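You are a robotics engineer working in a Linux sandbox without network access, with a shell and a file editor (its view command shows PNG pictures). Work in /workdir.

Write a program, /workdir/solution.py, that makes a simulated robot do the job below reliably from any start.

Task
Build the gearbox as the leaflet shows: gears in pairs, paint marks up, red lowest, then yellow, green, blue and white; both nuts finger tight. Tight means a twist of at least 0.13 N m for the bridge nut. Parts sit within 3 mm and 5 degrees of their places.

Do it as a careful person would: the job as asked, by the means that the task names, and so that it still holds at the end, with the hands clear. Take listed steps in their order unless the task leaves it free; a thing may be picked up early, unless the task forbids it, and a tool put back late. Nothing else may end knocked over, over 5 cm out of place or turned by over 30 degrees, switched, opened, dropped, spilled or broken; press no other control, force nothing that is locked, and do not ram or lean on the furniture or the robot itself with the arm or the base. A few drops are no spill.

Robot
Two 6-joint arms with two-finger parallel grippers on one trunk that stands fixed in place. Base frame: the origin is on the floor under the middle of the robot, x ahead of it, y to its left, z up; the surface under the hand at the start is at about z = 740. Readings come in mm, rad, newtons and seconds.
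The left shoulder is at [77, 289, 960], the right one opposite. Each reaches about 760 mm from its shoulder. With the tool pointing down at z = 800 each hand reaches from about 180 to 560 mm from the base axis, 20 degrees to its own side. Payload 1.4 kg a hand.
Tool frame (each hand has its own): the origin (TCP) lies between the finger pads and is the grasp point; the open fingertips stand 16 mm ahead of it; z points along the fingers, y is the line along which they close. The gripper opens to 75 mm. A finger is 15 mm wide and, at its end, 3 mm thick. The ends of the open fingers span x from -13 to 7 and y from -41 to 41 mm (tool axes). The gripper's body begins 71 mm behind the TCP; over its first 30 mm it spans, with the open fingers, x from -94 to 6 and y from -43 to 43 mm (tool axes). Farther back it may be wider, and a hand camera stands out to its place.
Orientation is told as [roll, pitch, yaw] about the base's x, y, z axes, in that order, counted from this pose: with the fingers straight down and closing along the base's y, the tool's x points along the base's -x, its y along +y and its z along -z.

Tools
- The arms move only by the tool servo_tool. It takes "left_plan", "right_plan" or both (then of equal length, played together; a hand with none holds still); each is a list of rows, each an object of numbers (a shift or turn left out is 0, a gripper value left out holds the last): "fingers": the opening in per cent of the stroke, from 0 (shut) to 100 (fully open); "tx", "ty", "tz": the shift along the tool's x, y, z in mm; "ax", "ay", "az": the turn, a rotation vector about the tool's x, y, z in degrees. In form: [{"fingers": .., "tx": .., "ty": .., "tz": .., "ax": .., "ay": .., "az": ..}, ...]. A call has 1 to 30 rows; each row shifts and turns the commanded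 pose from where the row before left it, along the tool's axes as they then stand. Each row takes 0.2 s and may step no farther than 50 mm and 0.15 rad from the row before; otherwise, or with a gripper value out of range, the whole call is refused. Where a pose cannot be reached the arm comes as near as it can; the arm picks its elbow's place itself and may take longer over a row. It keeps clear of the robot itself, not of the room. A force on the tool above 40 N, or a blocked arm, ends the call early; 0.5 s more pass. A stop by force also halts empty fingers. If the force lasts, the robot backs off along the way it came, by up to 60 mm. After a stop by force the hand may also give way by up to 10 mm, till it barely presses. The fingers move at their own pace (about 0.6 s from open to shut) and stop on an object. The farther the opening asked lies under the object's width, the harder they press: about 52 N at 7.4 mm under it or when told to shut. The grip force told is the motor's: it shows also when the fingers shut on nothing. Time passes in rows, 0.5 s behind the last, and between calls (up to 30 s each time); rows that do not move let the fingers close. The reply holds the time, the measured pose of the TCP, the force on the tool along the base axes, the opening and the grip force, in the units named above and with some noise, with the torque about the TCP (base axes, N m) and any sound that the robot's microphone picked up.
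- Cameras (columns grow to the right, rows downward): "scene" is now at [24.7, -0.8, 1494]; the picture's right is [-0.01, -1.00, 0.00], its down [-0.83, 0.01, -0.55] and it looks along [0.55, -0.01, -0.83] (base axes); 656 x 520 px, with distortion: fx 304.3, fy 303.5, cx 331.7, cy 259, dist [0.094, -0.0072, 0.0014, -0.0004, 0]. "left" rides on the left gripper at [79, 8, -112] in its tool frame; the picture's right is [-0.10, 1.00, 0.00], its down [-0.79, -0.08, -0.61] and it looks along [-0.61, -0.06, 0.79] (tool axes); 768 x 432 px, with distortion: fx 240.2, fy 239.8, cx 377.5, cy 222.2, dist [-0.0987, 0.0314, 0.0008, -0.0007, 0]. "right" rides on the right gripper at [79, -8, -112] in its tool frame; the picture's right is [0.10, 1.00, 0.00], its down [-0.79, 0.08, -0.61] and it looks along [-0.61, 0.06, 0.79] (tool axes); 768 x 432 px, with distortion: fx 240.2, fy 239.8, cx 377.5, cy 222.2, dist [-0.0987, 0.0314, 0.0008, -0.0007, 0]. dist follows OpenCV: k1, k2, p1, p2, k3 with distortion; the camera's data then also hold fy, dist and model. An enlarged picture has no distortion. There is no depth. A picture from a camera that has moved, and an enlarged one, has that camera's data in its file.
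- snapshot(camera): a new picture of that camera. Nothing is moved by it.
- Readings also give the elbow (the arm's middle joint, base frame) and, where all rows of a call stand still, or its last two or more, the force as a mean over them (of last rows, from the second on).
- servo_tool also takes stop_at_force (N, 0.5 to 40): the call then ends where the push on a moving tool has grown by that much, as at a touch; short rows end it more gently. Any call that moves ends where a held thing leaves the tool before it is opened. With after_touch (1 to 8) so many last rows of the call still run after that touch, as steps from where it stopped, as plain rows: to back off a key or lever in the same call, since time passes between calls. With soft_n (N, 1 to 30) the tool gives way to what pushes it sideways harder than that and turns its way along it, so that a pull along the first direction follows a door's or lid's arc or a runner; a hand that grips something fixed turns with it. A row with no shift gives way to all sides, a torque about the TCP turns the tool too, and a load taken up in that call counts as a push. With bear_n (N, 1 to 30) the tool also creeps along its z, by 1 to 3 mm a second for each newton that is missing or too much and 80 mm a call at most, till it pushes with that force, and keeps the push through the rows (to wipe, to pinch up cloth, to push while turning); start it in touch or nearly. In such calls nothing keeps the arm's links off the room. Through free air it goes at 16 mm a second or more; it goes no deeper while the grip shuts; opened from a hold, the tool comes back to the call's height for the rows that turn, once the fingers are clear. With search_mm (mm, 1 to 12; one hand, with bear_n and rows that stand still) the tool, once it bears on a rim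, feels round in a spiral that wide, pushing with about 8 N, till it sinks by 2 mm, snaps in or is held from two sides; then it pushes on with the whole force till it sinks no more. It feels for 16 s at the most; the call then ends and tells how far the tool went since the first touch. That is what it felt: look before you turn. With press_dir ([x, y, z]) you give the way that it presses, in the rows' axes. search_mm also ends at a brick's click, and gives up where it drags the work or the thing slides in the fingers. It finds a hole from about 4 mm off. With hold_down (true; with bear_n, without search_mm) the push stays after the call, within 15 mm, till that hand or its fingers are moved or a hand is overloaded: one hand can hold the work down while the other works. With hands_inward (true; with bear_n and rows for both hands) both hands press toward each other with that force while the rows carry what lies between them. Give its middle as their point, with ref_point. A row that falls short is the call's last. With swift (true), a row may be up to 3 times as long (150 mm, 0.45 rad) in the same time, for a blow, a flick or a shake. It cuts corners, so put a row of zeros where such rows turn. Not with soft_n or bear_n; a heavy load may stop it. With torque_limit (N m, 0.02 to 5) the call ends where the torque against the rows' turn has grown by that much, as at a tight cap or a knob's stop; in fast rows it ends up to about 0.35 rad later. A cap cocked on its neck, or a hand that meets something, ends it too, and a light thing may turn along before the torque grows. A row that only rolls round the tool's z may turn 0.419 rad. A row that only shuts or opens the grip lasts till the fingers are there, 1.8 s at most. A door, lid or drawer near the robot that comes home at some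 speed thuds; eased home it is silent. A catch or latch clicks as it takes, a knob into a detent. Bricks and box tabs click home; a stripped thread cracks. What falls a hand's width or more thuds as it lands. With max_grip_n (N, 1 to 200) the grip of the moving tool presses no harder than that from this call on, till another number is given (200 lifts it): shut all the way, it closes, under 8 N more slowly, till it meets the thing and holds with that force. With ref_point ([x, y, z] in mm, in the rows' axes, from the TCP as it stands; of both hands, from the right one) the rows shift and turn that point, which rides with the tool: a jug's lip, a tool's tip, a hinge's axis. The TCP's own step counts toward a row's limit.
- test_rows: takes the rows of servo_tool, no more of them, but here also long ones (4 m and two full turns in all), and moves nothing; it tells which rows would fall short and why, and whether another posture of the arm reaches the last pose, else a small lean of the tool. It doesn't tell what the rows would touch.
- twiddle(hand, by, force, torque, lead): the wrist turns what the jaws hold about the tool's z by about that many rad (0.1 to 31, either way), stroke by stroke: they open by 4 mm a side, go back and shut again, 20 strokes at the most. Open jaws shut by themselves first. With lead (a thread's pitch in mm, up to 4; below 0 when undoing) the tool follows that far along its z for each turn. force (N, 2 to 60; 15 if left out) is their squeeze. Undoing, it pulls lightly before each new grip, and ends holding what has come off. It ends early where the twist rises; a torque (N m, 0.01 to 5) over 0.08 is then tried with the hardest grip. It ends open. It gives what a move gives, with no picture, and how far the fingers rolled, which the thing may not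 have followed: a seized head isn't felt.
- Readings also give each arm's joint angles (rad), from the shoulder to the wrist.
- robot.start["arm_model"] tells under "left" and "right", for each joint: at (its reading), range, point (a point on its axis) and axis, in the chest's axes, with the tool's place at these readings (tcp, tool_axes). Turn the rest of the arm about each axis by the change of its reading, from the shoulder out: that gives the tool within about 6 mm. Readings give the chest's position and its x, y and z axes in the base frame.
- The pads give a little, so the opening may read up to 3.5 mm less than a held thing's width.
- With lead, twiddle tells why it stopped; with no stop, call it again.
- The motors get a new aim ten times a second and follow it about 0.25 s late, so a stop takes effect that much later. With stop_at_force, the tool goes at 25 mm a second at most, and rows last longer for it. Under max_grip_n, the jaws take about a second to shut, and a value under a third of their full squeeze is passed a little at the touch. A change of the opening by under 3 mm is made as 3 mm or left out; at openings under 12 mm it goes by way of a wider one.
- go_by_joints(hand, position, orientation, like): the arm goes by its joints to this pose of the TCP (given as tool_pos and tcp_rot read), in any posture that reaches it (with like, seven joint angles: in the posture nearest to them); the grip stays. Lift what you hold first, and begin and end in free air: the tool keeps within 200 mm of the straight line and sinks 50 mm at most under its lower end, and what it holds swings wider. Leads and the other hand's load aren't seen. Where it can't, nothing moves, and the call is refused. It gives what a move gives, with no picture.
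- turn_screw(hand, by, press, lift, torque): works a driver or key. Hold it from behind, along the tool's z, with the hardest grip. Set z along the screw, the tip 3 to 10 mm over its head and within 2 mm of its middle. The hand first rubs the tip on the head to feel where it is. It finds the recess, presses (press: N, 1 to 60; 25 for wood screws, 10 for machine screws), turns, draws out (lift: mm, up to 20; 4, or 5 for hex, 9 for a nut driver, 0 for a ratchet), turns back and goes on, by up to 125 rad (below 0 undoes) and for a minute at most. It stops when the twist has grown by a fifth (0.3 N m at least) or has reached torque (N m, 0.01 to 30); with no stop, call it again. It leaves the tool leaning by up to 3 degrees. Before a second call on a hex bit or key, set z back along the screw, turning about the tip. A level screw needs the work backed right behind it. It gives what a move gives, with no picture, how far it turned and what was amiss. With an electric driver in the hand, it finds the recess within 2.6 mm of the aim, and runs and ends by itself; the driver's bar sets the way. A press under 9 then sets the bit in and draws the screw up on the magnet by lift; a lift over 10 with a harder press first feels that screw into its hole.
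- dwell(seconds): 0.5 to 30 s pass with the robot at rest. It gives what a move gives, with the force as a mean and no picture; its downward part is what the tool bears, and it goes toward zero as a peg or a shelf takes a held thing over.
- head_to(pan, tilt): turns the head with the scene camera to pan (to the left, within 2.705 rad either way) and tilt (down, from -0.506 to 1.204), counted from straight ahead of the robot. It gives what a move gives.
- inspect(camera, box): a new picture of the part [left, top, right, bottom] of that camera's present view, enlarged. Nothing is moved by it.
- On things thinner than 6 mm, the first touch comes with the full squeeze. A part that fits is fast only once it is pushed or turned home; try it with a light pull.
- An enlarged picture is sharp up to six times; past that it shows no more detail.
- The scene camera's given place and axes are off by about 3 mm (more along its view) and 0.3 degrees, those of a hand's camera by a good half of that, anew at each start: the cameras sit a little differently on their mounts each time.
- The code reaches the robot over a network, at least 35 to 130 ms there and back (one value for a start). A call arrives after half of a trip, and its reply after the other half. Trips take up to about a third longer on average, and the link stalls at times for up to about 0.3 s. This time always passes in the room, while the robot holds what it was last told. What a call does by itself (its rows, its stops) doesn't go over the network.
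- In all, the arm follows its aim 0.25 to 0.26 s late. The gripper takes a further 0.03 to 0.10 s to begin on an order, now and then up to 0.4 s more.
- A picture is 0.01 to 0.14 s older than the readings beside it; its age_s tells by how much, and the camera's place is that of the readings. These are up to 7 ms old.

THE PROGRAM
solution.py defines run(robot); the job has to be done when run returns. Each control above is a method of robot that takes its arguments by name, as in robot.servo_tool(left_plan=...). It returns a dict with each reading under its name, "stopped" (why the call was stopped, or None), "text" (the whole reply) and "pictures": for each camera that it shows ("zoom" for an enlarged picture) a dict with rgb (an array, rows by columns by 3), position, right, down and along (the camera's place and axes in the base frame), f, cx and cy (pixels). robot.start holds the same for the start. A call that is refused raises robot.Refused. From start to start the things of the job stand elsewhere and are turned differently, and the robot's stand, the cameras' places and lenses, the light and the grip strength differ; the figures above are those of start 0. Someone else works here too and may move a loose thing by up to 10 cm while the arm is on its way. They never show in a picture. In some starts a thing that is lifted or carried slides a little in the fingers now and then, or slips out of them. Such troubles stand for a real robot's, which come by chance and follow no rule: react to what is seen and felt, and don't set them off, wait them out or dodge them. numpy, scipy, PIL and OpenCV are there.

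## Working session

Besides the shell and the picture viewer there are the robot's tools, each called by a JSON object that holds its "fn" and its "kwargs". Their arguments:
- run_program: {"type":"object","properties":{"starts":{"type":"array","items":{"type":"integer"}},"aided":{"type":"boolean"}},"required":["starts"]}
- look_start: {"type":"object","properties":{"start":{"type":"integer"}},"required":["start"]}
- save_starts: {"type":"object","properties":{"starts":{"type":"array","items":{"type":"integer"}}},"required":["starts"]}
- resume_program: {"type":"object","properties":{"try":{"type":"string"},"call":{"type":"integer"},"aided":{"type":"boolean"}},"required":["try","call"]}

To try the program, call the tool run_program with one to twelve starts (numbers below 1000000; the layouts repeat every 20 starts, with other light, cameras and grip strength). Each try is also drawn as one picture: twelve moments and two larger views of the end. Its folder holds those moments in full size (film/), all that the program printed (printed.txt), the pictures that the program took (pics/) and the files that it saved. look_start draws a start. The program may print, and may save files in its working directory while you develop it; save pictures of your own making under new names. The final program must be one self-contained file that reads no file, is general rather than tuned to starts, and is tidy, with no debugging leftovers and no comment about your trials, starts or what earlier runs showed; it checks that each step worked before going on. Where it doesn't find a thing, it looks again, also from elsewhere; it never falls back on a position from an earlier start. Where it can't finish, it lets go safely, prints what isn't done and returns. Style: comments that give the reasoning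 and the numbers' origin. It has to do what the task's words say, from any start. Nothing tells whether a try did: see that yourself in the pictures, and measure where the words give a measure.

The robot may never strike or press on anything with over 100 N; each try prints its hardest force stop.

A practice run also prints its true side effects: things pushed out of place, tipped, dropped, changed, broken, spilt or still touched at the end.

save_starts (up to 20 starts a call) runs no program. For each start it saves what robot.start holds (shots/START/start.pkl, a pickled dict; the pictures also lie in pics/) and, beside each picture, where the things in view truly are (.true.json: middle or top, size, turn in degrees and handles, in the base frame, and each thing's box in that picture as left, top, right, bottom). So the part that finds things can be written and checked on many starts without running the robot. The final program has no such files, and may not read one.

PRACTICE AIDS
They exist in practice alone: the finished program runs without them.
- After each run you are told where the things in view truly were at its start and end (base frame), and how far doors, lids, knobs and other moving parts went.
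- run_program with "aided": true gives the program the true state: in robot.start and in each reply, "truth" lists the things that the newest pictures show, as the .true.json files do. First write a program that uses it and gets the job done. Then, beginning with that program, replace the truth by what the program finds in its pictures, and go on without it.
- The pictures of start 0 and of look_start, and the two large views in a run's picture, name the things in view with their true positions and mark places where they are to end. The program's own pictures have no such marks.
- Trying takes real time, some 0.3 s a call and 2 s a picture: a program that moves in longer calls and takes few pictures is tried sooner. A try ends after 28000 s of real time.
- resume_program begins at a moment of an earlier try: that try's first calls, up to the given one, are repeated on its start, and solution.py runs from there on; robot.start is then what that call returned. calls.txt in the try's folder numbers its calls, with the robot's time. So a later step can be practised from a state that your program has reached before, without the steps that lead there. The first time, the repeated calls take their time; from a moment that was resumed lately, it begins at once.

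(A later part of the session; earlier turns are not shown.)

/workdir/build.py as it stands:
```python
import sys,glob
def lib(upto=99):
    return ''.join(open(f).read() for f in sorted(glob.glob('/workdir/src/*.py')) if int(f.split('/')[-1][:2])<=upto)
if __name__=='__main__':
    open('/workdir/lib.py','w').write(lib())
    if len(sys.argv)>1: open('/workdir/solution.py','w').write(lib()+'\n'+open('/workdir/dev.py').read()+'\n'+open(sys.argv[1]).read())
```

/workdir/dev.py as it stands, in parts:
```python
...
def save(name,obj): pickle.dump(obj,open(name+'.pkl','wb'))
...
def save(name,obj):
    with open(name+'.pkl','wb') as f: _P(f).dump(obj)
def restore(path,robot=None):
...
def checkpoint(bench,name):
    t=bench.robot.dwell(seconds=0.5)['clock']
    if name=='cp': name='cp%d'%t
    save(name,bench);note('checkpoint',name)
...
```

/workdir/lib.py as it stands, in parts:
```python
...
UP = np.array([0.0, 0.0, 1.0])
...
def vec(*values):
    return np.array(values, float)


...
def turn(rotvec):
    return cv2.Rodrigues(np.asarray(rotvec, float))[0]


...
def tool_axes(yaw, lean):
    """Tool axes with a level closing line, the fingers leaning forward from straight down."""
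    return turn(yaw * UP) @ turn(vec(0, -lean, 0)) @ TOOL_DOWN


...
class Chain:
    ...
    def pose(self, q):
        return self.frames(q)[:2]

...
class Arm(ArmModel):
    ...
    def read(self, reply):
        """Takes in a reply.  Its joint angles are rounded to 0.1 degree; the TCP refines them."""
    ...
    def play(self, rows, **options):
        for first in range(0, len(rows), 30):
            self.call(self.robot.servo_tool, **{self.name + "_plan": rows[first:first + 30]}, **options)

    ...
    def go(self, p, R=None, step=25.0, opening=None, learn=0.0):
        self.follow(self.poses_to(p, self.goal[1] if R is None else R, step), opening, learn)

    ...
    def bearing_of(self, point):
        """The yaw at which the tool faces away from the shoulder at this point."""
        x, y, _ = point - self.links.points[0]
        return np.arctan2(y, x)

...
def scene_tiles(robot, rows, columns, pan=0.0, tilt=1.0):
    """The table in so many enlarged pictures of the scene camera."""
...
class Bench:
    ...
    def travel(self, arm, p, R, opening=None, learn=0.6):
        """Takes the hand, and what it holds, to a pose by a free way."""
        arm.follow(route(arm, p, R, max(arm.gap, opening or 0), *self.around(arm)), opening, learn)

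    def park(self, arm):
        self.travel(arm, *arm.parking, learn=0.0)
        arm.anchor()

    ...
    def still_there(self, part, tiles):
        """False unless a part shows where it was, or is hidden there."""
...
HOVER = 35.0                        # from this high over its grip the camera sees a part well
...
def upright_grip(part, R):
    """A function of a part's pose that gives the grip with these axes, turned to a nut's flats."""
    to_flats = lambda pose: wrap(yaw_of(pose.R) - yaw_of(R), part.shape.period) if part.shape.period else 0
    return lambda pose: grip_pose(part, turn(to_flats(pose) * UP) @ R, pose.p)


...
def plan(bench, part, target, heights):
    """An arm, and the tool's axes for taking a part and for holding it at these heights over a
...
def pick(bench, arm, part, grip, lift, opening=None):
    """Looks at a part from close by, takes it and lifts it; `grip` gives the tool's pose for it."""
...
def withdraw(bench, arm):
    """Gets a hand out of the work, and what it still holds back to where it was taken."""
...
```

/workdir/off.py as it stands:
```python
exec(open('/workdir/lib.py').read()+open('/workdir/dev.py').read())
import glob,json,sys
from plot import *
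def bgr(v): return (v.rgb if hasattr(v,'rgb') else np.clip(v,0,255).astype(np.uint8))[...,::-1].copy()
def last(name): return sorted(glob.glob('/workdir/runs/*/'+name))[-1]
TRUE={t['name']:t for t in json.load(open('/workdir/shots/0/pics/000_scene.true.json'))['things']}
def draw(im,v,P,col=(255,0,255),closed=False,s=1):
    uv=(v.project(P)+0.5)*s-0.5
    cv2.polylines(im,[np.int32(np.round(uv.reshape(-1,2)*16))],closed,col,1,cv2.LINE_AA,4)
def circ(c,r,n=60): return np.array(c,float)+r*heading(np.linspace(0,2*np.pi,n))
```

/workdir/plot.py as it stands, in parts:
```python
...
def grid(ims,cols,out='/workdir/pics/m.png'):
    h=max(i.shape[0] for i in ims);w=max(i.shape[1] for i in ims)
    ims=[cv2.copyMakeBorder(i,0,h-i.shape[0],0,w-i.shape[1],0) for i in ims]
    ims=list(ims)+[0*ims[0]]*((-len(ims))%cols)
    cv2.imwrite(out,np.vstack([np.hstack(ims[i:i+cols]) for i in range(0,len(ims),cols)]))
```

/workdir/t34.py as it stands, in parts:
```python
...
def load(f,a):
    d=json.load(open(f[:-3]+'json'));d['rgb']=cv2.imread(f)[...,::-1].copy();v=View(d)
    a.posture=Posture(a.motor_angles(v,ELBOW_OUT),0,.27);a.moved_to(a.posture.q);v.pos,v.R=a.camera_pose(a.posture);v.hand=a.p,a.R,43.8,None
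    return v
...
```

```bash
cd /workdir; python3 stats.py 040; for s in 41 47 48 51; do echo "--- $s"; grep -B7 -A9 TROUBLE runs/040_start$s/log.txt | grep -v "obs \|checkpoint" | cut -c1-260; done
```

```text
040_start41 min like collar*:0.38 | retries {'16': 2} | strokes 40 | T11:slip gone11:['blue dark gear'] slid16:[-10.26, -0.01, 11.66, 0.66, -0.38, 0.21]
040_start42 min like  | retries {} | strokes 40 | slid16:[-8.65, 1.46, 9.36, -0.66, 0.32, -0.52]
040_start47 min like gear*:0.26 | retries {'17': 3} | strokes 40 | slid16:[-3.17, -0.32, 4.0, -0.82, -0.2, -0.56] T16:the camera cannot see past the bridge [(array([ 265. feel17 feel17
040_start48 min like gear:0.00 gear*:0.24 | retries {} | strokes 40 | T4:the red bright gear is not to be seen where it shoul gone4:['red bright gear'] slid16:[-4.04, -0.37, 4.99, 0.69, -0.15, 0.33]
040_start49 min like gear:0.24 gear*:0.23 | retries {'16': 3} | strokes 40 | 
040_start51 min like collar:0.23 gear*:0.26 | retries {'1': 2} | strokes 40 | T2:slip gone2:['thin collar'] slid10:[-2.39, 0.08, 0.96, 0.02, 5.12, -0.01] slid16:[-3.04, 0.07, 4.27, 0.43, -0.31, 0.44]
--- 41
plan right 8.0 lean 0.35 yaws [-0.12  1.03]
   like blue dark gear 0.59
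   at err [0.02 0.33 0.57] rot [-0.17  0.02 -0.32] F [1.4 0.9 1.7] gap 50.9
held blue dark gear [ 0.07 -0.02  0.27] [-0.01 -0.09  0.  ] gap 33.8
vantage [10. 30. 20.]
TROUBLE the right arm was stopped: stopped in row 6 (right hand): the held thing left the tool; the commanded pose is now the measured one [(array([ 265.36,  455.11, 1003.98]), 39.9), (array([ 379.21, -258.92,  870.4 ]), 0.0)] [ 392.5  -347.14  770.37]
== 11 blue dark gear 121
still moving [-1.31 -0.51 -1.28]
there 0.54 0.48 0.00 0.59 0.63 0.77 0.77 0.56 0.64 gone ['blue dark gear']
found blue dark gear [ 384.78 -316.4   770.99]
plan right 8.0 lean 0.35 yaws [-0.03  1.03]
   like blue dark gear 0.61
   at err [ 0.88  0.41 -0.46] rot [ 0.1   0.23 -0.02] F [0.3 0.3 2.6] gap 50.9
--- 47
   like bridge 0.79
   at err [-1.29 -0.7  -0.35] rot [-0.11  0.12  0.04] F [-9.2 -2.2  1.4] gap 59.5
held bridge [-3.17 -0.32  4.  ] [-0.82 -0.2  -0.56] gap 43.7
TROUBLE the camera cannot see past the bridge [(array([ 265.37,  453.2 , 1000.72]), 40.1), (array([593.71, -40.72, 792.93]), 43.7)] [596.73 -59.3  763.64]
== 16 bridge 128
still moving [-1.6  -0.47 -0.79]
   lower err [ 1.27 -0.39  5.15] rot [ 0.18 -0.77 -0.21] F [-0.1 -0.1 -0.3] gap 43.7
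   lower err [0.59 0.2  4.28] rot [ 0.08 -0.58 -0.04] F [-1.9 -0.9 -1.3] gap 43.7
there 0.43 0.53 0.59 0.62 gone []
plan (np.float64(8.25), 12.0, <<run_path>.Arm object at 0x7f05b9900690>, 1, 0.75, np.float64(-0.07499999999999996))
   like bridge 0.79
--- 48
there 0.63 0.48 0.60 0.63 0.51 0.72 0.49 0.68 0.57 0.56 0.67 0.74 0.77 0.74 0.62 0.65 gone []
plan left 6.4 lean 0.45 yaws [-0.15 -0.13]
   like red bright gear 0.01
   like red bright gear 0.00
TROUBLE the red bright gear is not to be seen where it should be [(array([488.87, 236.7 , 829.26]), 45.6), (array([ 266.07, -448.64,  997.96]), 48.3)] [493.75 236.84 770.99]
== 4 red bright gear 59
still moving [0.98 0.38 0.63]
there 0.63 0.51 0.00 0.62 0.52 0.71 0.50 0.67 0.57 0.56 0.68 0.73 0.75 0.75 0.61 0.64 gone ['red bright gear']
found red bright gear [551.6  201.2  771.02]
plan left 5.9 lean 0.45 yaws [ 0.05 -0.13]
   like red bright gear 0.59
   at err [1.44 0.07 0.01] rot [-0.05 -0.1   0.09] F [ 0.9 -0.8  1.9] gap 45.6
--- 51
plan left 8.5 lean 0.35 yaws [-0.69 -1.13]
   like thin collar 0.62
   at err [ 0.51  0.04 -0.18] rot [0.12 0.07 0.09] F [0.4 0.1 2.2] gap 49.3
held thin collar [ 0.14  0.17 -0.45] [ 0.22  0.33 -0.07] gap 31.6
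vantage [ 0.  0. 10.]
TROUBLE the left arm was stopped: stopped in row 5 (left hand): the held thing left the tool; the commanded pose is now the measured one [(array([387.89,  57.74, 874.12]), 0.0), (array([ 269.58, -447.34,  997.84]), 32.5)] [361.87  69.4  760.12]
== 2 thin collar 58
still moving [ 0.79 -0.02  1.13]
there 0.56 0.49 0.01 0.67 0.65 0.51 0.50 0.58 0.51 0.67 0.61 0.55 0.60 0.62 0.75 0.78 0.56 0.56 gone ['thin collar']
found thin collar [377.82  64.87 760.  ]
plan left 8.5 lean 0.35 yaws [-0.92 -1.13]
   like thin collar 0.68
   at err [0.4  0.16 1.04] rot [ 0.05 -0.13  0.11] F [ 0.6 -0.7  1.7] gap 49.0
```

```bash
cd /workdir && for s in 47 48 49 51; do grep -B1 "like.* 0\.[12]" runs/040_start$s/log.txt | cut -c1-150; done; echo; sed -n '/== 16/,/== 17/p' runs/040_start49/log.txt | grep -v "obs\|checkpoint" | cut -c1-150;  echo; sed -n '/== 16/,/== 17/p' runs/040_start41/log.txt | grep -v "obs\|checkpoint" | cut -c1-150
```

```text
  obs 95 0.51 [472.73   4.1  885.17] d [0.49 0.16 0.35] [0.22 0.16 0.15] t 827
   like white bright gear 0.26
  obs 69 0.40 [474.25   4.99 846.44] d [-1.11 -0.71 -0.61] [ 0.09  0.15 -0.11] t 679
   like green bright gear 0.22
  obs 70 0.40 [474.2    5.17 846.5 ] d [-1.16 -0.52 -0.55] [ 0.08  0.08 -0.11] t 682
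   like green bright gear 0.24
  obs 45 0.35 [466.84  13.11 809.02] d [-1.35 -0.8  -0.26] [ 0.12 -0.02  0.01] t 455
   like red bright gear 0.28
--
  obs 70 0.34 [467.12  13.5  847.74] d [-1.79 -0.03  0.05] [-0.18 -0.07  0.01] t 660
   like green bright gear 0.24
  obs 71 0.32 [467.41  13.63 847.88] d [-1.5   0.09  0.19] [-0.14 -0.09  0.01] t 663
   like green bright gear 0.23
  obs 42 0.24 [476.08  12.95 789.65] d [-1.63  1.36 -0.18] [ 0.03  0.02 -0.11] t 406
   like thin collar 0.23
--
  obs 77 0.35 [477.14  11.6  847.05] d [-0.32 -0.31  0.33] [-0.14  0.08 -0.11] t 728
   like green bright gear 0.26

== 16 bridge 128
there 0.58 0.55 0.57 0.61 gone []
plan (np.float64(6.75), 12.0, <<run_path>.Arm object at 0x7fdaf63d8690>, 1, 0.75, np.float64(-0.14999999999999997))
   like bridge 0.77
   at err [-0.13 -0.25 -2.11] rot [ 0.08 -0.11  0.11] F [-2.4 -1.4  0.9] gap 57.5
held bridge [-1.35 -0.77  2.19] [-0.98 -0.26 -0.64] gap 43.7
vantage [-30.  70.  10.]
   like stud by the thin shaft 0.50
   like stud by the thick shaft 0.59
studs apart 201.22453103439898
held bridge [-0.76  0.01  0.94] [ 0.   -0.02  0.03] gap 43.7
line_up 0.2 at 37
   lower err [1.38 0.95 8.13] rot [ 0.25 -0.56  0.29] F [4.2 0.9 4.6] gap 43.7
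held bridge [-0.14  0.05  0.13] [0.08 0.27 0.05] gap 43.7
height [26.56 26.56]
vantage [-30.  70.  10.]
   like stud by the thin shaft 0.50
   like stud by the thick shaft 0.58
studs apart 202.11420847634855
held bridge [-0.   -0.02 -0.02] [ 0.1   0.04 -0.09] gap 43.7
line_up 0.4 at 34
   lower err [0.24 1.26 7.8 ] rot [ 0.59 -0.44  0.15] F [4.2 0.2 4. ] gap 43.7
held bridge [ 0.1   0.18 -0.35] [0.13 0.56 0.19] gap 43.7
height [26.39 26.3 ]
vantage [-30.  70.  10.]
   like stud by the thin shaft 0.52
   like stud by the thick shaft 0.55
studs apart 201.82353672166826
held bridge [-0.05 -0.02 -0.02] [-0.01  0.02 -0.01] gap 43.7
line_up 0.6 at 38
   lower err [-0.26 -0.44  0.94] rot [-0.15  0.27 -0.07] F [ 0.5 -0.2  0. ] gap 43.7
held bridge [-0.12 -0.1   0.29] [-0.24 -0.04  0.19] gap 43.7
height [19.   19.41]
   lower err [-0.33 -0.12  2.43] rot [-0.17  0.44  0.04] F [ 1.  -0.6 -0.6] gap 43.7
held bridge [-0.1  -0.03  0.01] [-0.03  0.02  0.04] gap 43.7
height [-0.96 -0.36]
   like bridge 0.67
seated [-0.66 -0.11 -0.11] [0.03 0.07 0.22]
== 17 nut by the thin shaft 143

== 16 bridge 151
there 0.55 0.56 0.57 0.65 gone []
plan (np.float64(-2.9218557956866746), 6.828144204313325, <<run_path>.Arm object at 0x7fadd95c0690>, 1, 0.75, np.float64(-0.375))
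   like bridge 0.62
   at err [0.36 0.09 0.05] rot [ 0.11  0.06 -0.11] F [-2.3 -0.1  1.8] gap 64.6
held bridge [-10.26  -0.01  11.66] [ 0.66 -0.38  0.21] gap 43.3
vantage [-30.  60.  10.]
   like stud by the thin shaft 0.41
   like stud by the thick shaft 0.45
studs apart 199.1867158369882
held bridge [ 0.13 -0.   -0.52] [ 0.33  0.11 -0.23] gap 43.3
line_up 0.2 at 38
   lower err [-0.38  0.25  7.26] rot [ 0.24 -0.45  0.01] F [5.7 1.  0.6] gap 43.3
held bridge [ 0.27  0.02 -0.39] [ 0.62  0.03 -0.76] gap 43.3
height [26.32 25.52]
vantage [-30.  60.  10.]
   like stud by the thin shaft 0.41
   like stud by the thick shaft 0.41
studs apart 198.06691455976713
held bridge [-0.07  0.19 -0.36] [ 0.89  0.08 -0.86] gap 43.3
line_up 0.6 at 35
   lower err [1.21 0.26 2.4 ] rot [ 0.15 -0.33 -0.05] F [ 4.8  1.7 -1.3] gap 43.3
held bridge [ 0.09  0.11 -0.03] [ 0.08  0.07 -0.05] gap 43.3
height [20.9  20.65]
   lower err [0.98 0.38 1.31] rot [ 0.08 -0.18  0.02] F [ 1.6 -0.7 -1.2] gap 43.3
held bridge [-0.01 -0.01  0.01] [-0.01  0.02  0.01] gap 43.3
height [-1.69 -1.9 ]
   like bridge 0.65
seated [ 0.3  -0.72 -1.27] [-0.1  -0.    0.29]
== 17 nut by the thin shaft 166
```

```bash
cd /workdir && sed -n '/== 17/,/^stroke/p' runs/040_start47/log.txt | grep -v "checkpoint" | cut -c1-150;  echo; sed -n '/== 1 /,/== 2/p' runs/040_start51/log.txt | grep -v "checkpoint" | cut -c1-150; grep -h "^vantage" runs/040*/log.txt | sort | uniq -c | sort -rn | awk '{$1=$1};1' | tr '\n' ';' | cut -c1-1200
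```

```text
== 17 nut by the thin shaft 140
there 0.44 0.57 0.57 0.62 gone []
plan left 0.55 [-28.65 -28.65]
  obs 130 0.78 [509.5  310.99 763.71] d [-0.98 -1.07 -1.29] [-0.19  0.18  0.28] t 1094
   like nut by the thin shaft 0.71
   at err [1.28 0.48 0.85] rot [ 0.12 -0.03 -0.03] F [ 0.3 -0.3  0.3] gap 33.1
  obs 131 0.82 [510.34 311.34 784.48] d [ 0.47  0.08 -0.47] [-0.51  0.12 -0.01] t 1101
held nut by the thin shaft [0.01 0.07 0.7 ] [ 0.6   0.07 -0.01] gap 15.8
vantage [  0. -10.   0.]
  obs 132 0.67 [472.52  66.64 925.32] d [-0.63 -2.7  -0.68] [-0.23 -0.   -0.  ] t 1108
   like stud by the thin shaft 0.64
  obs 133 0.86 [478.79  59.82 952.09] d [ 0.1   0.04 -0.07] [-0.43 -0.03 27.85] t 1108
held nut by the thin shaft [-0.06 -0.01  0.12] [0.18 0.07 0.03] gap 15.8
line_up 0.3 at 7
   lower err [ 0.84 -0.24  9.66] rot [-0.39 -0.82 -0.  ] F [ 5.9 -3.1  3.3] gap 15.8
   feel err [ 2.49 -0.75  9.76] rot [-0.45 -1.51  0.06] F [ 4.3 -3.6  3. ] gap 15.8
  obs 134 0.87 [475.36  65.86 939.14] d [ 0.11  0.04 -0.05] [-0.86 -1.37 28.16] t 1123
held nut by the thin shaft [-0.06  0.01  0.09] [ 0.    0.03 -0.06] gap 15.8
nut on [ 2.85 -0.78 13.82] [-0.86 -1.37 28.16]
vantage [  0. -10.   0.]
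  obs 135 0.68 [472.27  66.39 925.36] d [-0.25 -0.25 -0.64] [-0.2   0.03  0.  ] t 1128
   like stud by the thin shaft 0.66
  obs 136 0.86 [478.55  59.27 954.91] d [-0.03 -0.02  0.01] [-0.4  -0.47 28.19] t 1128
held nut by the thin shaft [ 0.02 -0.   -0.03] [-0.04  0.01 -0.01] gap 15.8
line_up 0.4 at 8
   lower err [1.68 1.09 9.43] rot [-0.63 -0.9   0.24] F [ 3.5 -3.7  5. ] gap 15.8
   feel err [3.96 0.56 9.33] rot [-0.36 -1.22  0.24] F [ 4.2 -2.8  3.7] gap 15.8
  obs 137 0.87 [476.41  66.82 938.78] d [-0.01 -0.09  0.  ] [-0.67 -1.07 28.41] t 1142
held nut by the thin shaft [ 0.    0.01 -0.  ] [-0.02  0.05 -0.03] gap 15.8
nut on [ 4.14  0.43 13.42] [-0.67 -1.07 28.41]
vantage [  0. -10.   0.]
  obs 138 0.69 [472.37  66.36 925.52] d [ 0.1  -0.03 -0.48] [-0.19  0.01 -0.  ] t 1147
   like stud by the thin shaft 0.66
  obs 139 0.86 [478.7   59.92 951.92] d [-0.   -0.01  0.01] [-0.2  -0.1  28.38] t 1147
held nut by the thin shaft [ 0.   -0.01 -0.01] [-0.04 -0.01  0.  ] gap 15.8
line_up 0.1 at 7
   lower err [-0.33  0.27  3.91] rot [-0.18 -0.27  0.02] F [ 3.2 -3.3  1.3] gap 15.8
  obs 140 0.86 [471.3   66.22 933.36] d [ 0.1   0.1  -0.08] [-0.22 -0.11 28.23] t 1156
held nut by the thin shaft [-0.09 -0.01  0.15] [-0.05  0.1   0.01] gap 15.8
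nut on [-1.07 -0.14  7.84] [-0.22 -0.11 28.23]
  obs 141 0.87 [471.84  66.25 931.97] d [-0.53 -0.11  4.45] [-0.21  0.15 28.2 ] t 1161
   like nut by the thin shaft 0.81
seated [-0.53 -0.11  8.95] [-0.21  0.15 28.2 ]
plan left 0.55 [-28.65 -28.65]
  obs 142 0.87 [471.06  66.75 931.94] d [-0.78  0.5  -0.03] [-0.25  0.34 28.32] t 1177
   like nut by the thin shaft 0.80
  obs 143 0.91 [471.43  66.31 931.84] d [ 0.38 -0.44 -0.1 ] [-0.28  0.33 28.3 ] t 1183
   like nut by the thin shaft 0.80
nut [-0.94 -0.05  6.32] [-0.28  0.33 28.3 ]
stroke 119 [0.05 0.02 0.1 ] 15.8 None

== 1 thick shaft 52
there 0.57 0.74 0.73 0.69 0.66 0.66 0.50 0.51 0.58 0.51 0.69 0.60 0.55 0.61 0.65 0.77 0.79 0.69 0.54 0.55 gone []
plan right 7.5 lean 0.45 yaws [0.   0.53]
  obs 24 0.63 [ 590.63 -291.75  906.73] d [-0.15  0.67 -0.29] [-0.19  0.09  0.  ] t 272
   like thick shaft 0.59
   at err [-0.53  0.15 -3.26] rot [-0.01  0.04 -0.1 ] F [ 2.2 -0.8  1.4] gap 38.1
  obs 25 0.65 [ 590.14 -292.27  952.74] d [-0.01 -0.34 -0.27] [-0.17  0.72 -0.06] t 280
  obs 26 0.65 [ 589.84 -292.46  797.71] d [ 1.63  0.28 -0.05] [-0.07  0.15 -0.07] t 280
held thick shaft [ 0.16 -0.33  0.37] [0.01 0.05 0.  ] gap 21.4
  obs 27 0.72 [476.69 -50.49 781.99] d [ 0.67  0.1  -0.01] [ 0.01  0.02 -0.  ] t 286
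   like thick bearing 0.67
  obs 28 0.64 [478.28 -48.47 973.03] d [0.02 0.02 0.01] [-0.06  0.57 30.56] t 286
  obs 29 0.60 [477.47 -48.39 818.  ] d [ 0.63  0.63 -0.04] [ 0.08  0.31 30.54] t 286
held thick shaft [-0.08  0.06  0.07] [ 0.04  0.07 -0.  ] gap 21.4
line_up 0.4 at 7
   lower err [ 2.52  1.52 12.41] rot [ 0.5  -0.88 -0.02] F [2.8 2.4 3.1] gap 21.4
  obs 30 0.63 [477.66 -49.65 972.14] d [0.12 0.02 0.05] [-0.23  0.91 30.29] t 300
  obs 31 0.59 [476.09 -50.25 817.14] d [ 0.61  0.62 -0.03] [-0.08  0.64 30.28] t 300
held thick shaft [-0.16 -0.01  0.04] [-0.02  0.79  0.02] gap 21.4
  obs 32 0.71 [476.23 -50.21 781.96] d [-0.46  0.28 -0.04] [-0.    0.02  0.  ] t 303
   like thick bearing 0.66
  obs 33 0.60 [478.78 -49.65 973.42] d [ 0.04 -0.04 -0.  ] [-0.25  0.28 30.2 ] t 303
  obs 34 0.59 [478.89 -49.83 818.41] d [ 0.64  0.68 -0.01] [-0.09 -0.01 30.19] t 303
held thick shaft [-0.04 -0.01  0.04] [-0.    0.01  0.01] gap 21.4
line_up 0.2 at 11
   lower err [-0.64 -0.63  2.22] rot [ 0.18 -0.12 -0.22] F [-0.6  0.1 -1.8] gap 21.4
   lower err [-0.34 -0.17  2.42] rot [ 0.03  0.04 -0.15] F [-0.2  0.5 -2. ] gap 21.4
  obs 35 0.71 [477.14 -49.91 912.01] d [0.91 0.3  0.06] [-0.03  0.33 -0.11] t 317
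   like thick shaft 0.68
seated [0.91 0.3  0.06] [-0.03  0.33 -0.11]
== 2 thin collar 56
13 vantage [ 0. 0. 10.];6 vantage [ 0. 10. 10.];5 vantage [ 0. -10. 10.];5 vantage [ 0. -10. 0.];4 vantage [10. 0. 10.];3 vantage [20. 30. 20.];3 vantage [20. 20. 20.];3 vantage [20. 10. 10.];3 vantage [10. 20. 20.];3 vantage [10. 20. 10.];3 vantage [10. 10. 10.];3 vantage [10. 10. 0.];3 vantage [-30. 70. 10.];3 vantage [ 0. -30. 10.];2 vantage [30. 40. 10.];2 vantage [30. 30. 10.];2 vantage [20. 50. 20.];2 vantage [20. 30. 10.];2 vantage [10. 50. 0.];2 vantage [10. 0. 20.];2 vantage [0. 0. 0.];2 vantage [-30. 60. 10.];2 vantage [ 20. -40. 20.];2 vantage [ 10. -40. 0.];2 vantage [ 0. -30. 20.];1 vantage [30. 30. 20.];1 vantage [30. 20. 10.];1 vantage [30. 20. 0.];1 vantage [20. 50. 0.];1 vantage [20. 40. 30.];1 vantage [20. 40. 20.];1 vantage [20. 30. 0.];1 vantage [20. 20. 10.];1 vantage [10. 40. 20.];1 vantage [10. 40. 10.];1 vantage [10. 30. 20.];1 vantage [10. 30. 10.];1 vantage [10. 20. 0.];1 vantage [10. 0. 0.];1 vantage [-40. 70. 10.];1 vantage [-40. 60. 20.];1 vantage [-30. -70. 10.];1 vantage [-20. 70. 0.];1 vantage [-10. -60. 0.];1 vantage [ 10. -30. 20.];1 vantage [ 10. -20. 10.];1 vantage [ 10. -20. 0.];1 vantage [ 10. -10. 20.];1 vantage [ 0. 20. 10.];1 vantage [ 0. -4
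```

```bash
cd /workdir && sed -n '/== 16/,/== 17/p' runs/040_start49/log.txt | grep -B1 "like stud\|like bridge" | grep obs | cut -c1-150; python3 - <<'EOF'
import cv2
from plot import grid
F=['47/obs/095','48/obs/069','49/obs/045','49/obs/070','51/obs/042','51/obs/077','49/obs/118','49/obs/119']
grid([cv2.imread('runs/040_start%s.jpg'%f) for f in F],4)
EOF
```

```text
  obs 115 0.77 [592.88 -50.11 763.54] d [ 3.63 -1.94 -0.47] [-0.24  0.04  0.15] t 1040
  obs 118 0.50 [469.26  77.83 926.46] d [2.19 0.99 0.46] [-0.    0.03  0.  ] t 1062
  obs 119 0.60 [ 469.95 -123.4   926.22] d [ 2.83 -0.24  0.22] [ 0.01  0.03 -0.  ] t 1062
  obs 124 0.50 [469.61  78.63 926.14] d [0.35 0.81 0.14] [0.   0.04 0.  ] t 1078
  obs 125 0.59 [ 470.02 -123.48  925.94] d [ 0.07 -0.08 -0.06] [-0.01  0.01  0.  ] t 1078
  obs 130 0.52 [469.67  78.45 926.14] d [ 0.06 -0.18  0.14] [-0.01  0.01  0.  ] t 1098
  obs 131 0.55 [ 470.3  -123.37  926.09] d [0.28 0.11 0.09] [ 0.02  0.04 -0.  ] t 1098
  obs 138 0.67 [469.4  -48.48 910.48] d [-0.66 -0.11 -0.11] [0.03 0.07 0.22] t 1118
```

View /workdir/pics/m.png

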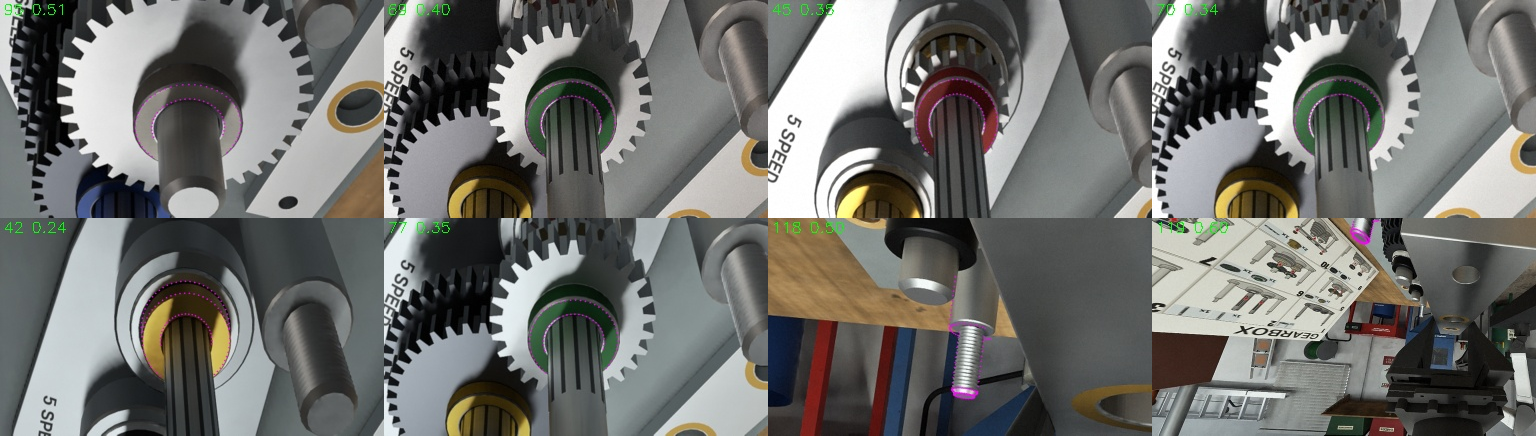

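```bash
cd /workdir && python3 - <<'EOF'
import cv2,glob,json,numpy as np
from plot import grid
F=sorted(glob.glob('runs/039_start1/pics/*zoom*.png'))
print(len(F),F[-1])
for f in F[-26:]:
    j=json.load(open(f[:-3]+'json'));print(f[-14:],np.round(j['position']),round(j['f']),end=' | ')
EOF
python3 -c "
import pickle,numpy as np
s=pickle.load(open('/workdir/shots/0/start.pkl','rb'))
print(np.round(s['arm_model']['left']['range'],2));print(np.round(s['arm_model']['left']['point']));print(np.round(s['arm_model']['left']['axis'],2))
"; python3 -c "
import json
for t in json.load(open('/workdir/shots/0/pics/000_scene.true.json'))['things'][:3]: print(t)"
```

```text
251 runs/039_start1/pics/831_zoom.png
s/764_zoom.png [  27.   27. 1504.] 1128 | s/765_zoom.png [  27.   27. 1504.] 1259 | s/768_zoom.png [ 420.  318. 1057.] 226 | s/771_zoom.png [ 347.  107. 1074.] 226 | s/776_zoom.png [ 427. -325. 1060.] 226 | s/779_zoom.png [ 343. -120. 1072.] 226 | s/791_zoom.png [ 382.   85. 1028.] 1122 | s/794_zoom.png [ 384.   87. 1044.] 1106 | s/800_zoom.png [  24.    0. 1493.] 794 | s/801_zoom.png [  24.    0. 1493.] 796 | s/804_zoom.png [  24.    0. 1493.] 1019 | s/805_zoom.png [  24.    0. 1493.] 1144 | s/806_zoom.png [  24.    0. 1493.] 1022 | s/807_zoom.png [  24.    0. 1493.] 1220 | s/808_zoom.png [  24.    0. 1493.] 1334 | s/809_zoom.png [  24.    0. 1493.] 1223 | s/812_zoom.png [  28.   27. 1504.] 717 | s/813_zoom.png [  28.   27. 1504.] 912 | s/814_zoom.png [  28.   27. 1504.] 1052 | s/815_zoom.png [  28.   27. 1504.] 933 | s/816_zoom.png [  28.   27. 1504.] 1120 | s/817_zoom.png [  28.   27. 1504.] 1270 | s/820_zoom.png [ 419.  318. 1058.] 226 | s/823_zoom.png [ 348.  106. 1072.] 226 | s/828_zoom.png [ 428. -326. 1059.] 226 | s/831_zoom.png [ 342. -120. 1072.] 226 | [[-2.58  3.02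]
 [-1.54  2.06]
 [ 0.    0.  ]
 [ 0.03  3.05]
 [-1.54  1.54]
 [ 0.03  3.11]
 [-2.06  2.06]]
[[ 60. 300. -41.]
 [ 77. 289.   0.]
 [ 77. 289.   0.]
 [144. 247. 252.]
 [357. 113. 272.]
 [390.  92. 198.]
 [357. 113. 163.]]
[[ 0.    0.   -1.  ]
 [ 0.53  0.85  0.  ]
 [ 0.    0.    0.  ]
 [ 0.53  0.85  0.  ]
 [ 0.53  0.85  0.  ]
 [ 0.85 -0.53  0.  ]
 [-0.   -0.    1.  ]]
{'name': 'thin gear shaft', 'centre': [590.0, 225.0, 829.0], 'size': [17.0, 17.0, 155.0], 'yaw': -90.0, 'tilt': 0, 'foot_top_z': [752.0, 907.0]}
{'name': 'small thrust collar', 'centre': [360.0, 65.0, 756.0], 'size': [33.0, 33.0, 8.0], 'yaw': -90.0, 'tilt': 0, 'foot_top_z': [752.0, 760.0], 'box': [296, 303, 309, 316]}
{'name': 'red marked bright gear', 'centre': [495.0, 240.0, 761.0], 'size': [34.0, 34.0, 19.0], 'yaw': -90.0, 'tilt': 0, 'foot_top_z': [752.0, 771.0]}
```

```bash
cd /workdir && python3 - <<'EOF'
import cv2,glob,json,numpy as np
from plot import grid
a=cv2.imread('runs/039_start1/pics/806_zoom.png');b=cv2.imread('runs/039_start1/pics/805_zoom.png')
F=sorted(glob.glob('runs/040_start42/pics/*zoom*.png'))
import os
for f in F[:12]: print(f[-12:],round(json.load(open(f[:-3]+'json'))['f']),end=' | ')
grid([a,cv2.imread(F[5]),cv2.imread(F[7])],3)
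EOF
```

```text
007_zoom.png 795 | 008_zoom.png 798 | 011_zoom.png 1025 | 012_zoom.png 1142 | 013_zoom.png 1022 | 014_zoom.png 1214 | 015_zoom.png 1334 | 016_zoom.png 1217 | 020_zoom.png 226 | 023_zoom.png 226 | 027_zoom.png 226 | 031_zoom.png 226 | 
```

View /workdir/pics/m.png

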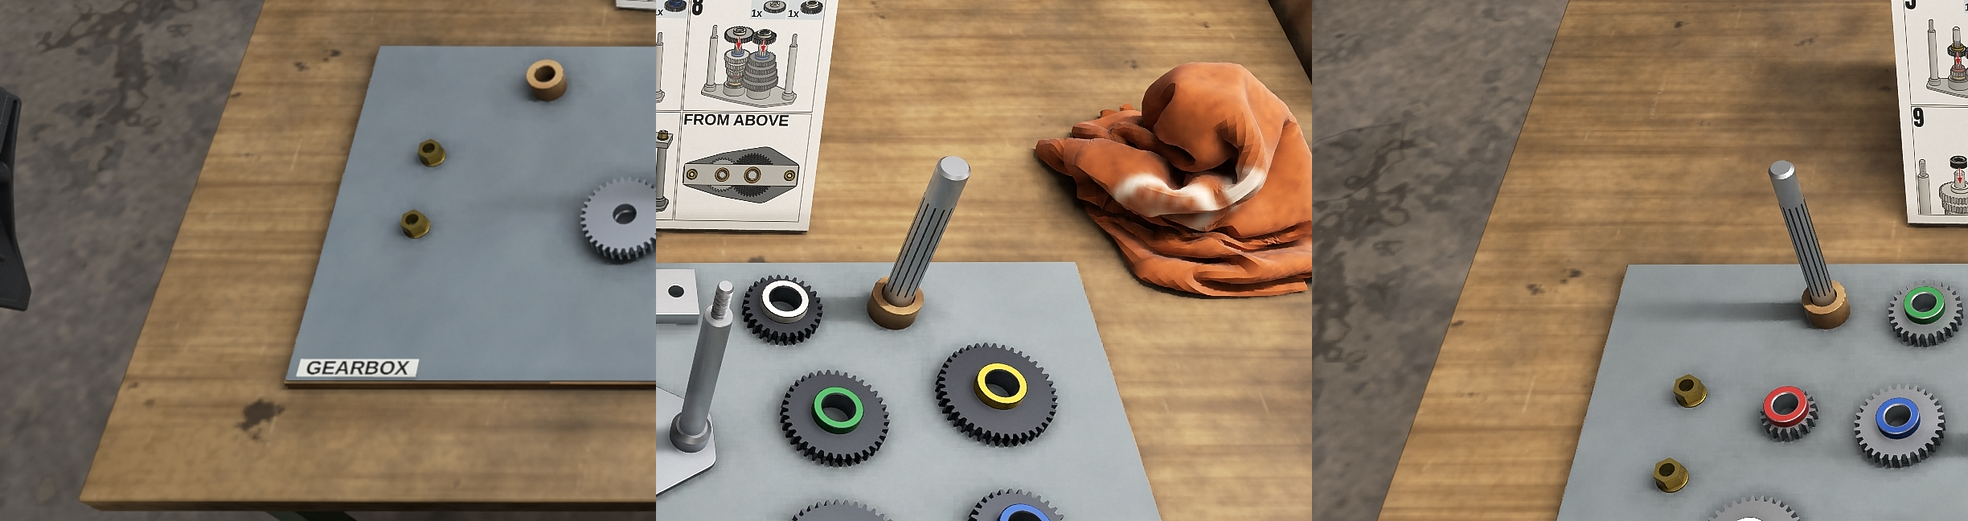

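```bash
cd /workdir && grep -n "obs" runs/040_start42/log.txt | sed -n '11,14p;15,22p' | cut -c1-120 | head -12; python3 - <<'EOF'
import cv2,glob,json,numpy as np
from plot import grid
L=open('runs/040_start42/log.txt').read().split('\n')
def obs_after(tag,k):
    i=[n for n,l in enumerate(L) if l.startswith(tag)][0]
    return [int(l.split()[1]) for l in L[i:i+20] if l.startswith('  obs')][k]
ims=[cv2.resize(cv2.imread('runs/040_start42/obs/%03d.jpg'%obs_after(t,k)),None,fx=1.5,fy=1.5) for t,k in (('== 1 ',1),('== 1 ',2),('== 1 ',5),('== 5 ',0),('== 5 ',1),('== 17 ',0))]
grid(ims,3)
EOF
```

```text
25:  obs 11 0.74 [ 589.23 -209.74  772.33] d [0.01 0.41 1.31] [ 0.04 -0.03 -0.  ] t 195
27:  obs 12 0.67 [ 375.46 -225.81  771.34] d [-0.58  0.47  0.35] [0.02 0.01 0.  ] t 201
29:  obs 13 0.62 [ 510.9  -356.27  771.44] d [-1.61 -0.1   0.42] [-0.04 -0.05 -0.  ] t 201
31:  obs 14 0.47 [ 490.55 -235.62  771.99] d [-1.67 -0.83  0.16] [0.18 0.14 0.  ] t 201
33:  obs 15 0.49 [ 395.54 -346.72  770.55] d [-1.16 -0.02 -0.44] [0.13 0.04 0.  ] t 201
35:  obs 16 0.75 [ 587.5  -210.68  772.6 ] d [-1.74 -0.93  0.27] [-0.01  0.13 -0.  ] t 201
42:  obs 17 0.79 [589.62 226.17 907.04] d [-1.51 -1.24  0.06] [-0.08  0.17 -0.  ] t 217
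45:  obs 18 0.54 [591.02 225.6  958.18] d [0.36 0.94 0.31] [ 0.15 -0.58 -0.1 ] t 225
46:  obs 19 0.84 [593.3  225.58 803.2 ] d [ 0.71 -0.43  0.01] [-0.02 -0.84 -0.12] t 225
48:  obs 20 0.76 [476.01   8.86 781.91] d [ 0.21  0.87 -0.09] [0.02 0.04 0.  ] t 240
50:  obs 21 0.62 [476.58   8.4  975.26] d [ 0.01 -0.04 -0.07] [  0.23  -0.04 -27.46] t 240
51:  obs 22 0.84 [477.83   8.11 820.28] d [ 1.   -0.87  0.02] [ -0.01  -0.48 -27.49] t 240
```

View /workdir/pics/m.png

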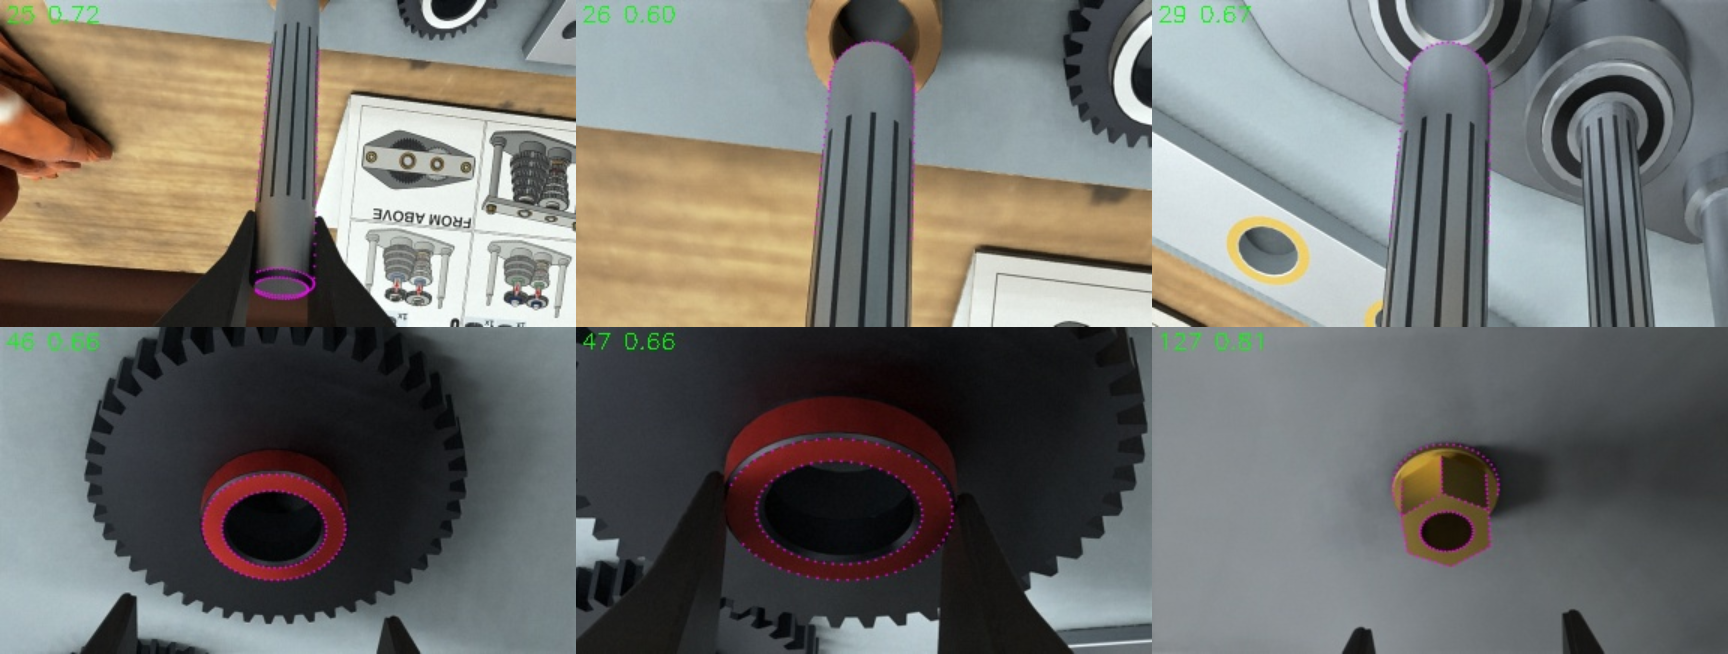

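```bash
cd /workdir && grep dwell runs/040_start42/calls.txt | awk '{print $1,$2,$3,$4,$5,$6}' | sed -n '1,400p' | grep -n "" | awk 'NR<3' ; ls runs/040_start42/cp* | xargs -n1 basename | tr '\n' ' '; cat > cps.py <<'EOF'
"""cps.py RUN: resume call numbers of the checkpoints"""
import sys,re
d='/workdir/runs/'+sys.argv[1]
L=open(d+'/log.txt').read().split('\n');C=[l for l in open(d+'/calls.txt') if 'dwell' in l]
for i,l in enumerate(L):
    if l.startswith('checkpoint cp'):
        t=int(l[13:]);c=[x for x in C if any(int(float(v))==t for v in re.findall(r'\d+\.\d+',x)[:1])]
        print(L[i-1].split()[1],'cp%d'%t,[x.split()[0] for x in c],end='; ')
EOF
python3 cps.py 040_start42; cat e25.py
```

```text
1:1 1.1 s dwell  
2:17 35.7 s dwell  
cp1.pkl cp1002.pkl cp1052.pkl cp1124.pkl cp1544.pkl cp268.pkl cp317.pkl cp368.pkl cp416.pkl cp466.pkl cp521.pkl cp572.pkl cp626.pkl cp676.pkl cp729.pkl cp785.pkl cp842.pkl cp899.pkl cp950.pkl 0 cp1 ['1']; 1 cp268 ['167']; 2 cp317 ['198']; 3 cp368 ['229']; 4 cp416 ['259']; 5 cp466 ['288']; 6 cp521 ['324']; 7 cp572 ['353']; 8 cp626 ['387']; 9 cp676 ['419']; 10 cp729 ['450']; 11 cp785 ['484']; 12 cp842 ['520']; 13 cp899 ['557']; 14 cp950 ['591']; 15 cp1002 ['622']; 16 cp1052 ['654']; 17 cp1124 ['698']; 18 cp1544 ['858']; def run(robot):
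    b=Bench(robot);out=[]
    for a in b.arms: a.jump(*a.parking)
    for a in b.arms:
        for x,y,z,yaw,lean,roll in TOUR+[(400,100,1000,-1.3,.2,0),(400,100,1000,0,.2,0),(400,100,1000,1.0,.2,0),(470,70,1000,-1.0,.45,0),(470,70,1000,.6,.45,0)]:
            a.go(vec(x,a.side*y,z),tool_axes(a.side*yaw,lean)@turn(vec(a.side*roll,0,0)),step=35)
            q1=a.posture
            a.wait(.5);q2=a.posture
            v=a.look()
            out.append((a,q1,q2,a.posture,v))
        a.park()
    save('d',(b.arms,out))
```

```bash
cd /workdir && touch KEEP && cat > e26.py <<'EOF'
def resume(robot,path):
    b=restore(path,robot)
    for a in b.arms: a.read(robot.start)
    return b
def drop(b,part,where,yaw,lean,roll=0.0):
    """dev: takes a part and lets it fall with the hand turned so"""
    arm,Rp,R=plan(b,part,part.pose.p,(HOVER,0))
    if part is b.kit.bridge: return
    pick(b,arm,part,upright_grip(part,Rp),lift=45)
    R=tool_axes(arm.bearing_of(where)+yaw,lean)@turn(vec(0,0,roll))
    b.travel(arm,where,R)
    arm.held=None;arm.posture.load=0.0;part.pose=None
    arm.play([{'fingers':100.0},{'tz':-10.0},{'tz':-20.0}]);arm.command=arm.command[0]-30*arm.command[1][:,2],arm.command[1];arm.goal=arm.p,arm.R
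    arm.go(arm.p+30*UP)
    b.park(arm)
def run(robot):
    b=resume(robot,'/workdir/runs/040_start42/cp268.pkl');K=b.kit
    N={p.name:p for p in K.parts};rng=np.random.default_rng(1)
    todo=[('nut by the thin shaft',(520,320,870),1.2),('nut by the thick shaft',(420,330,870),1.3),('white bright gear',(400,260,885),1.4),('red bright gear',(500,250,880),1.4),
          ('yellow bright gear',(440,150,880),1.3),('thin collar',(400,70,880),1.3),('green bright gear',(540,170,880),1.0),('thin sleeve',(390,200,880),1.4),
          ('yellow dark gear',(500,-340,900),1.45),('blue dark gear',(420,-340,890),1.45),('white dark gear',(480,-250,880),0.7),('thick collar',(400,-230,880),1.3),('red dark gear',(420,-170,900),0.5),('thick shaft',(540,-300,960),0.9)]
    for k,(name,where,lean) in enumerate(todo):
        try:
            if not N[name].pose: continue
            drop(b,N[name],vec(*where),rng.uniform(-.2,.2),lean)
        except Trouble as t:
            print(name,str(t)[:60])
            for a in b.arms: withdraw(b,a)
        tiles=scene_tiles(robot,2,3)
        truth=robot.snapshot(camera='scene')['truth']
        save('mess%d'%k,(b,tiles,truth))
        for p in K.order:
            if p.pose and not p.placed and not (setattr(b,'dev',[]) or b.still_there(p,scene_tiles(robot,1,2) if False else [t for t in tiles if t[1][0]<=p.pose.p[0]<t[1][1]])): p.pose=None;print('disturbed',p.name)
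    checkpoint(b,'messy')
EOF
python3 build.py e26.py
```

```text
(no output)
```

{"fn": "resume_program", "kwargs": {"try": "040_start42", "call": 167, "aided": true}}

```text
start 42: the program ran to its end; ended at 805 s after 352 calls; force stops 0; side effects: none; picture: runs/041_start42/film.png
truly, at the start (base frame, mm): thin gear shaft middle [590.0, 225.0, 829.0], turned -90.0 degrees; small thrust collar middle [360.0, 65.0, 756.0], turned -90.0 degrees; red marked bright gear middle [495.0, 240.0, 761.0], turned -90.0 degrees; yellow marked bright gear middle [375.0, 150.0, 761.0], turned -90.0 degrees; green marked bright gear middle [585.0, 150.0, 761.0], turned -90.0 degrees; blue marked bright gear middle [485.0, 160.0, 761.0], turned -90.0 degrees; white marked bright gear middle [390.0, 250.0, 761.0], turned -90.0 degrees; small shaft sleeve middle [355.0, 0.0, 758.0], turned -90.0 degrees; thick gear shaft middle [590.0, -295.0, 829.0], turned -90.0 degrees; large thrust collar middle [360.0, -125.0, 756.0], turned -90.0 degrees; red marked dark gear middle [375.0, -225.0, 761.0], turned -90.0 degrees; yellow marked dark gear middle [510.0, -355.0, 761.0], turned -90.0 degrees; green marked dark gear middle [490.0, -235.0, 761.0], turned -90.0 degrees; blue marked dark gear middle [395.0, -345.0, 761.0], turned -90.0 degrees; white marked dark gear middle [587.0, -210.0, 761.0], turned -90.0 degrees; large shaft sleeve middle [355.0, -60.0, 758.0], turned -90.0 degrees
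truly, at the end (base frame, mm): thin gear shaft middle [475.0, 8.0, 834.0], turned -117.0 degrees; small thrust collar middle [422.0, 53.0, 756.0], turned -88.0 degrees; red marked bright gear middle [489.0, 249.0, 761.0], turned -95.0 degrees; yellow marked bright gear middle [477.0, 128.0, 771.0], turned -137.0 degrees; green marked bright gear middle [568.0, 164.0, 761.0], turned -83.0 degrees; blue marked bright gear middle [485.0, 160.0, 761.0], turned -90.0 degrees; white marked bright gear middle [390.0, 250.0, 761.0], turned -90.0 degrees; small shaft sleeve middle [356.0, -2.0, 758.0], turned -90.0 degrees; thick gear shaft middle [502.0, -329.0, 771.0], turned 102.0 degrees; large thrust collar middle [501.0, -161.0, 759.0], turned 153.0 degrees; red marked dark gear middle [432.0, -169.0, 764.0], turned -87.0 degrees; yellow marked dark gear middle [556.0, -347.0, 761.0], turned -73.0 degrees; green marked dark gear middle [490.0, -235.0, 761.0], turned -90.0 degrees; blue marked dark gear middle [395.0, -345.0, 761.0], turned -90.0 degrees; white marked dark gear middle [486.0, -272.0, 772.0], turned -104.0 degrees; large shaft sleeve middle [355.0, -60.0, 758.0], turned -90.0 degrees
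white bright gear the left hand finds no free way
thin sleeve the left hand finds no free way
blue dark gear the right hand finds no free way
```

```bash
cd /workdir && cat > t42.py <<'EOF'
exec(open('off.py').read())
b,tiles,truth=restore('runs/041_start42/mess13.pkl')
for t in (truth['things'] if isinstance(truth,dict) else truth): print({k:v for k,v in t.items() if k in('name','centre','tilt','yaw')})
grid([bgr(tiles[i][0]) for i in (5,4,3,2,1,0)],3)
EOF
python3 t42.py
```

```text
{'name': 'thin gear shaft', 'centre': [475.0, 8.0, 834.0], 'yaw': -117.0, 'tilt': 0}
{'name': 'small thrust collar', 'centre': [422.0, 53.0, 756.0], 'yaw': -88.0, 'tilt': 0}
{'name': 'red marked bright gear', 'centre': [489.0, 249.0, 761.0], 'yaw': -95.0, 'tilt': 180}
{'name': 'yellow marked bright gear', 'centre': [477.0, 128.0, 771.0], 'yaw': -137.0, 'tilt': 32}
{'name': 'green marked bright gear', 'centre': [568.0, 164.0, 761.0], 'yaw': -83.0, 'tilt': 0}
{'name': 'blue marked bright gear', 'centre': [485.0, 160.0, 761.0], 'yaw': -90.0, 'tilt': 0}
{'name': 'white marked bright gear', 'centre': [390.0, 250.0, 761.0], 'yaw': -90.0, 'tilt': 0}
{'name': 'small shaft sleeve', 'centre': [356.0, -2.0, 758.0], 'yaw': -90.0, 'tilt': 0}
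{'name': 'thick gear shaft', 'centre': [502.0, -329.0, 771.0], 'yaw': 102.0, 'tilt': 96}
{'name': 'large thrust collar', 'centre': [501.0, -161.0, 759.0], 'yaw': 153.0, 'tilt': 171}
{'name': 'red marked dark gear', 'centre': [432.0, -169.0, 764.0], 'yaw': -87.0, 'tilt': 4}
{'name': 'yellow marked dark gear', 'centre': [556.0, -347.0, 761.0], 'yaw': -73.0, 'tilt': 0}
{'name': 'green marked dark gear', 'centre': [490.0, -235.0, 761.0], 'yaw': -90.0, 'tilt': 0}
{'name': 'blue marked dark gear', 'centre': [395.0, -345.0, 761.0], 'yaw': -90.0, 'tilt': 0}
{'name': 'white marked dark gear', 'centre': [486.0, -272.0, 772.0], 'yaw': -104.0, 'tilt': 26}
{'name': 'large shaft sleeve', 'centre': [355.0, -60.0, 758.0], 'yaw': -90.0, 'tilt': 0}
```

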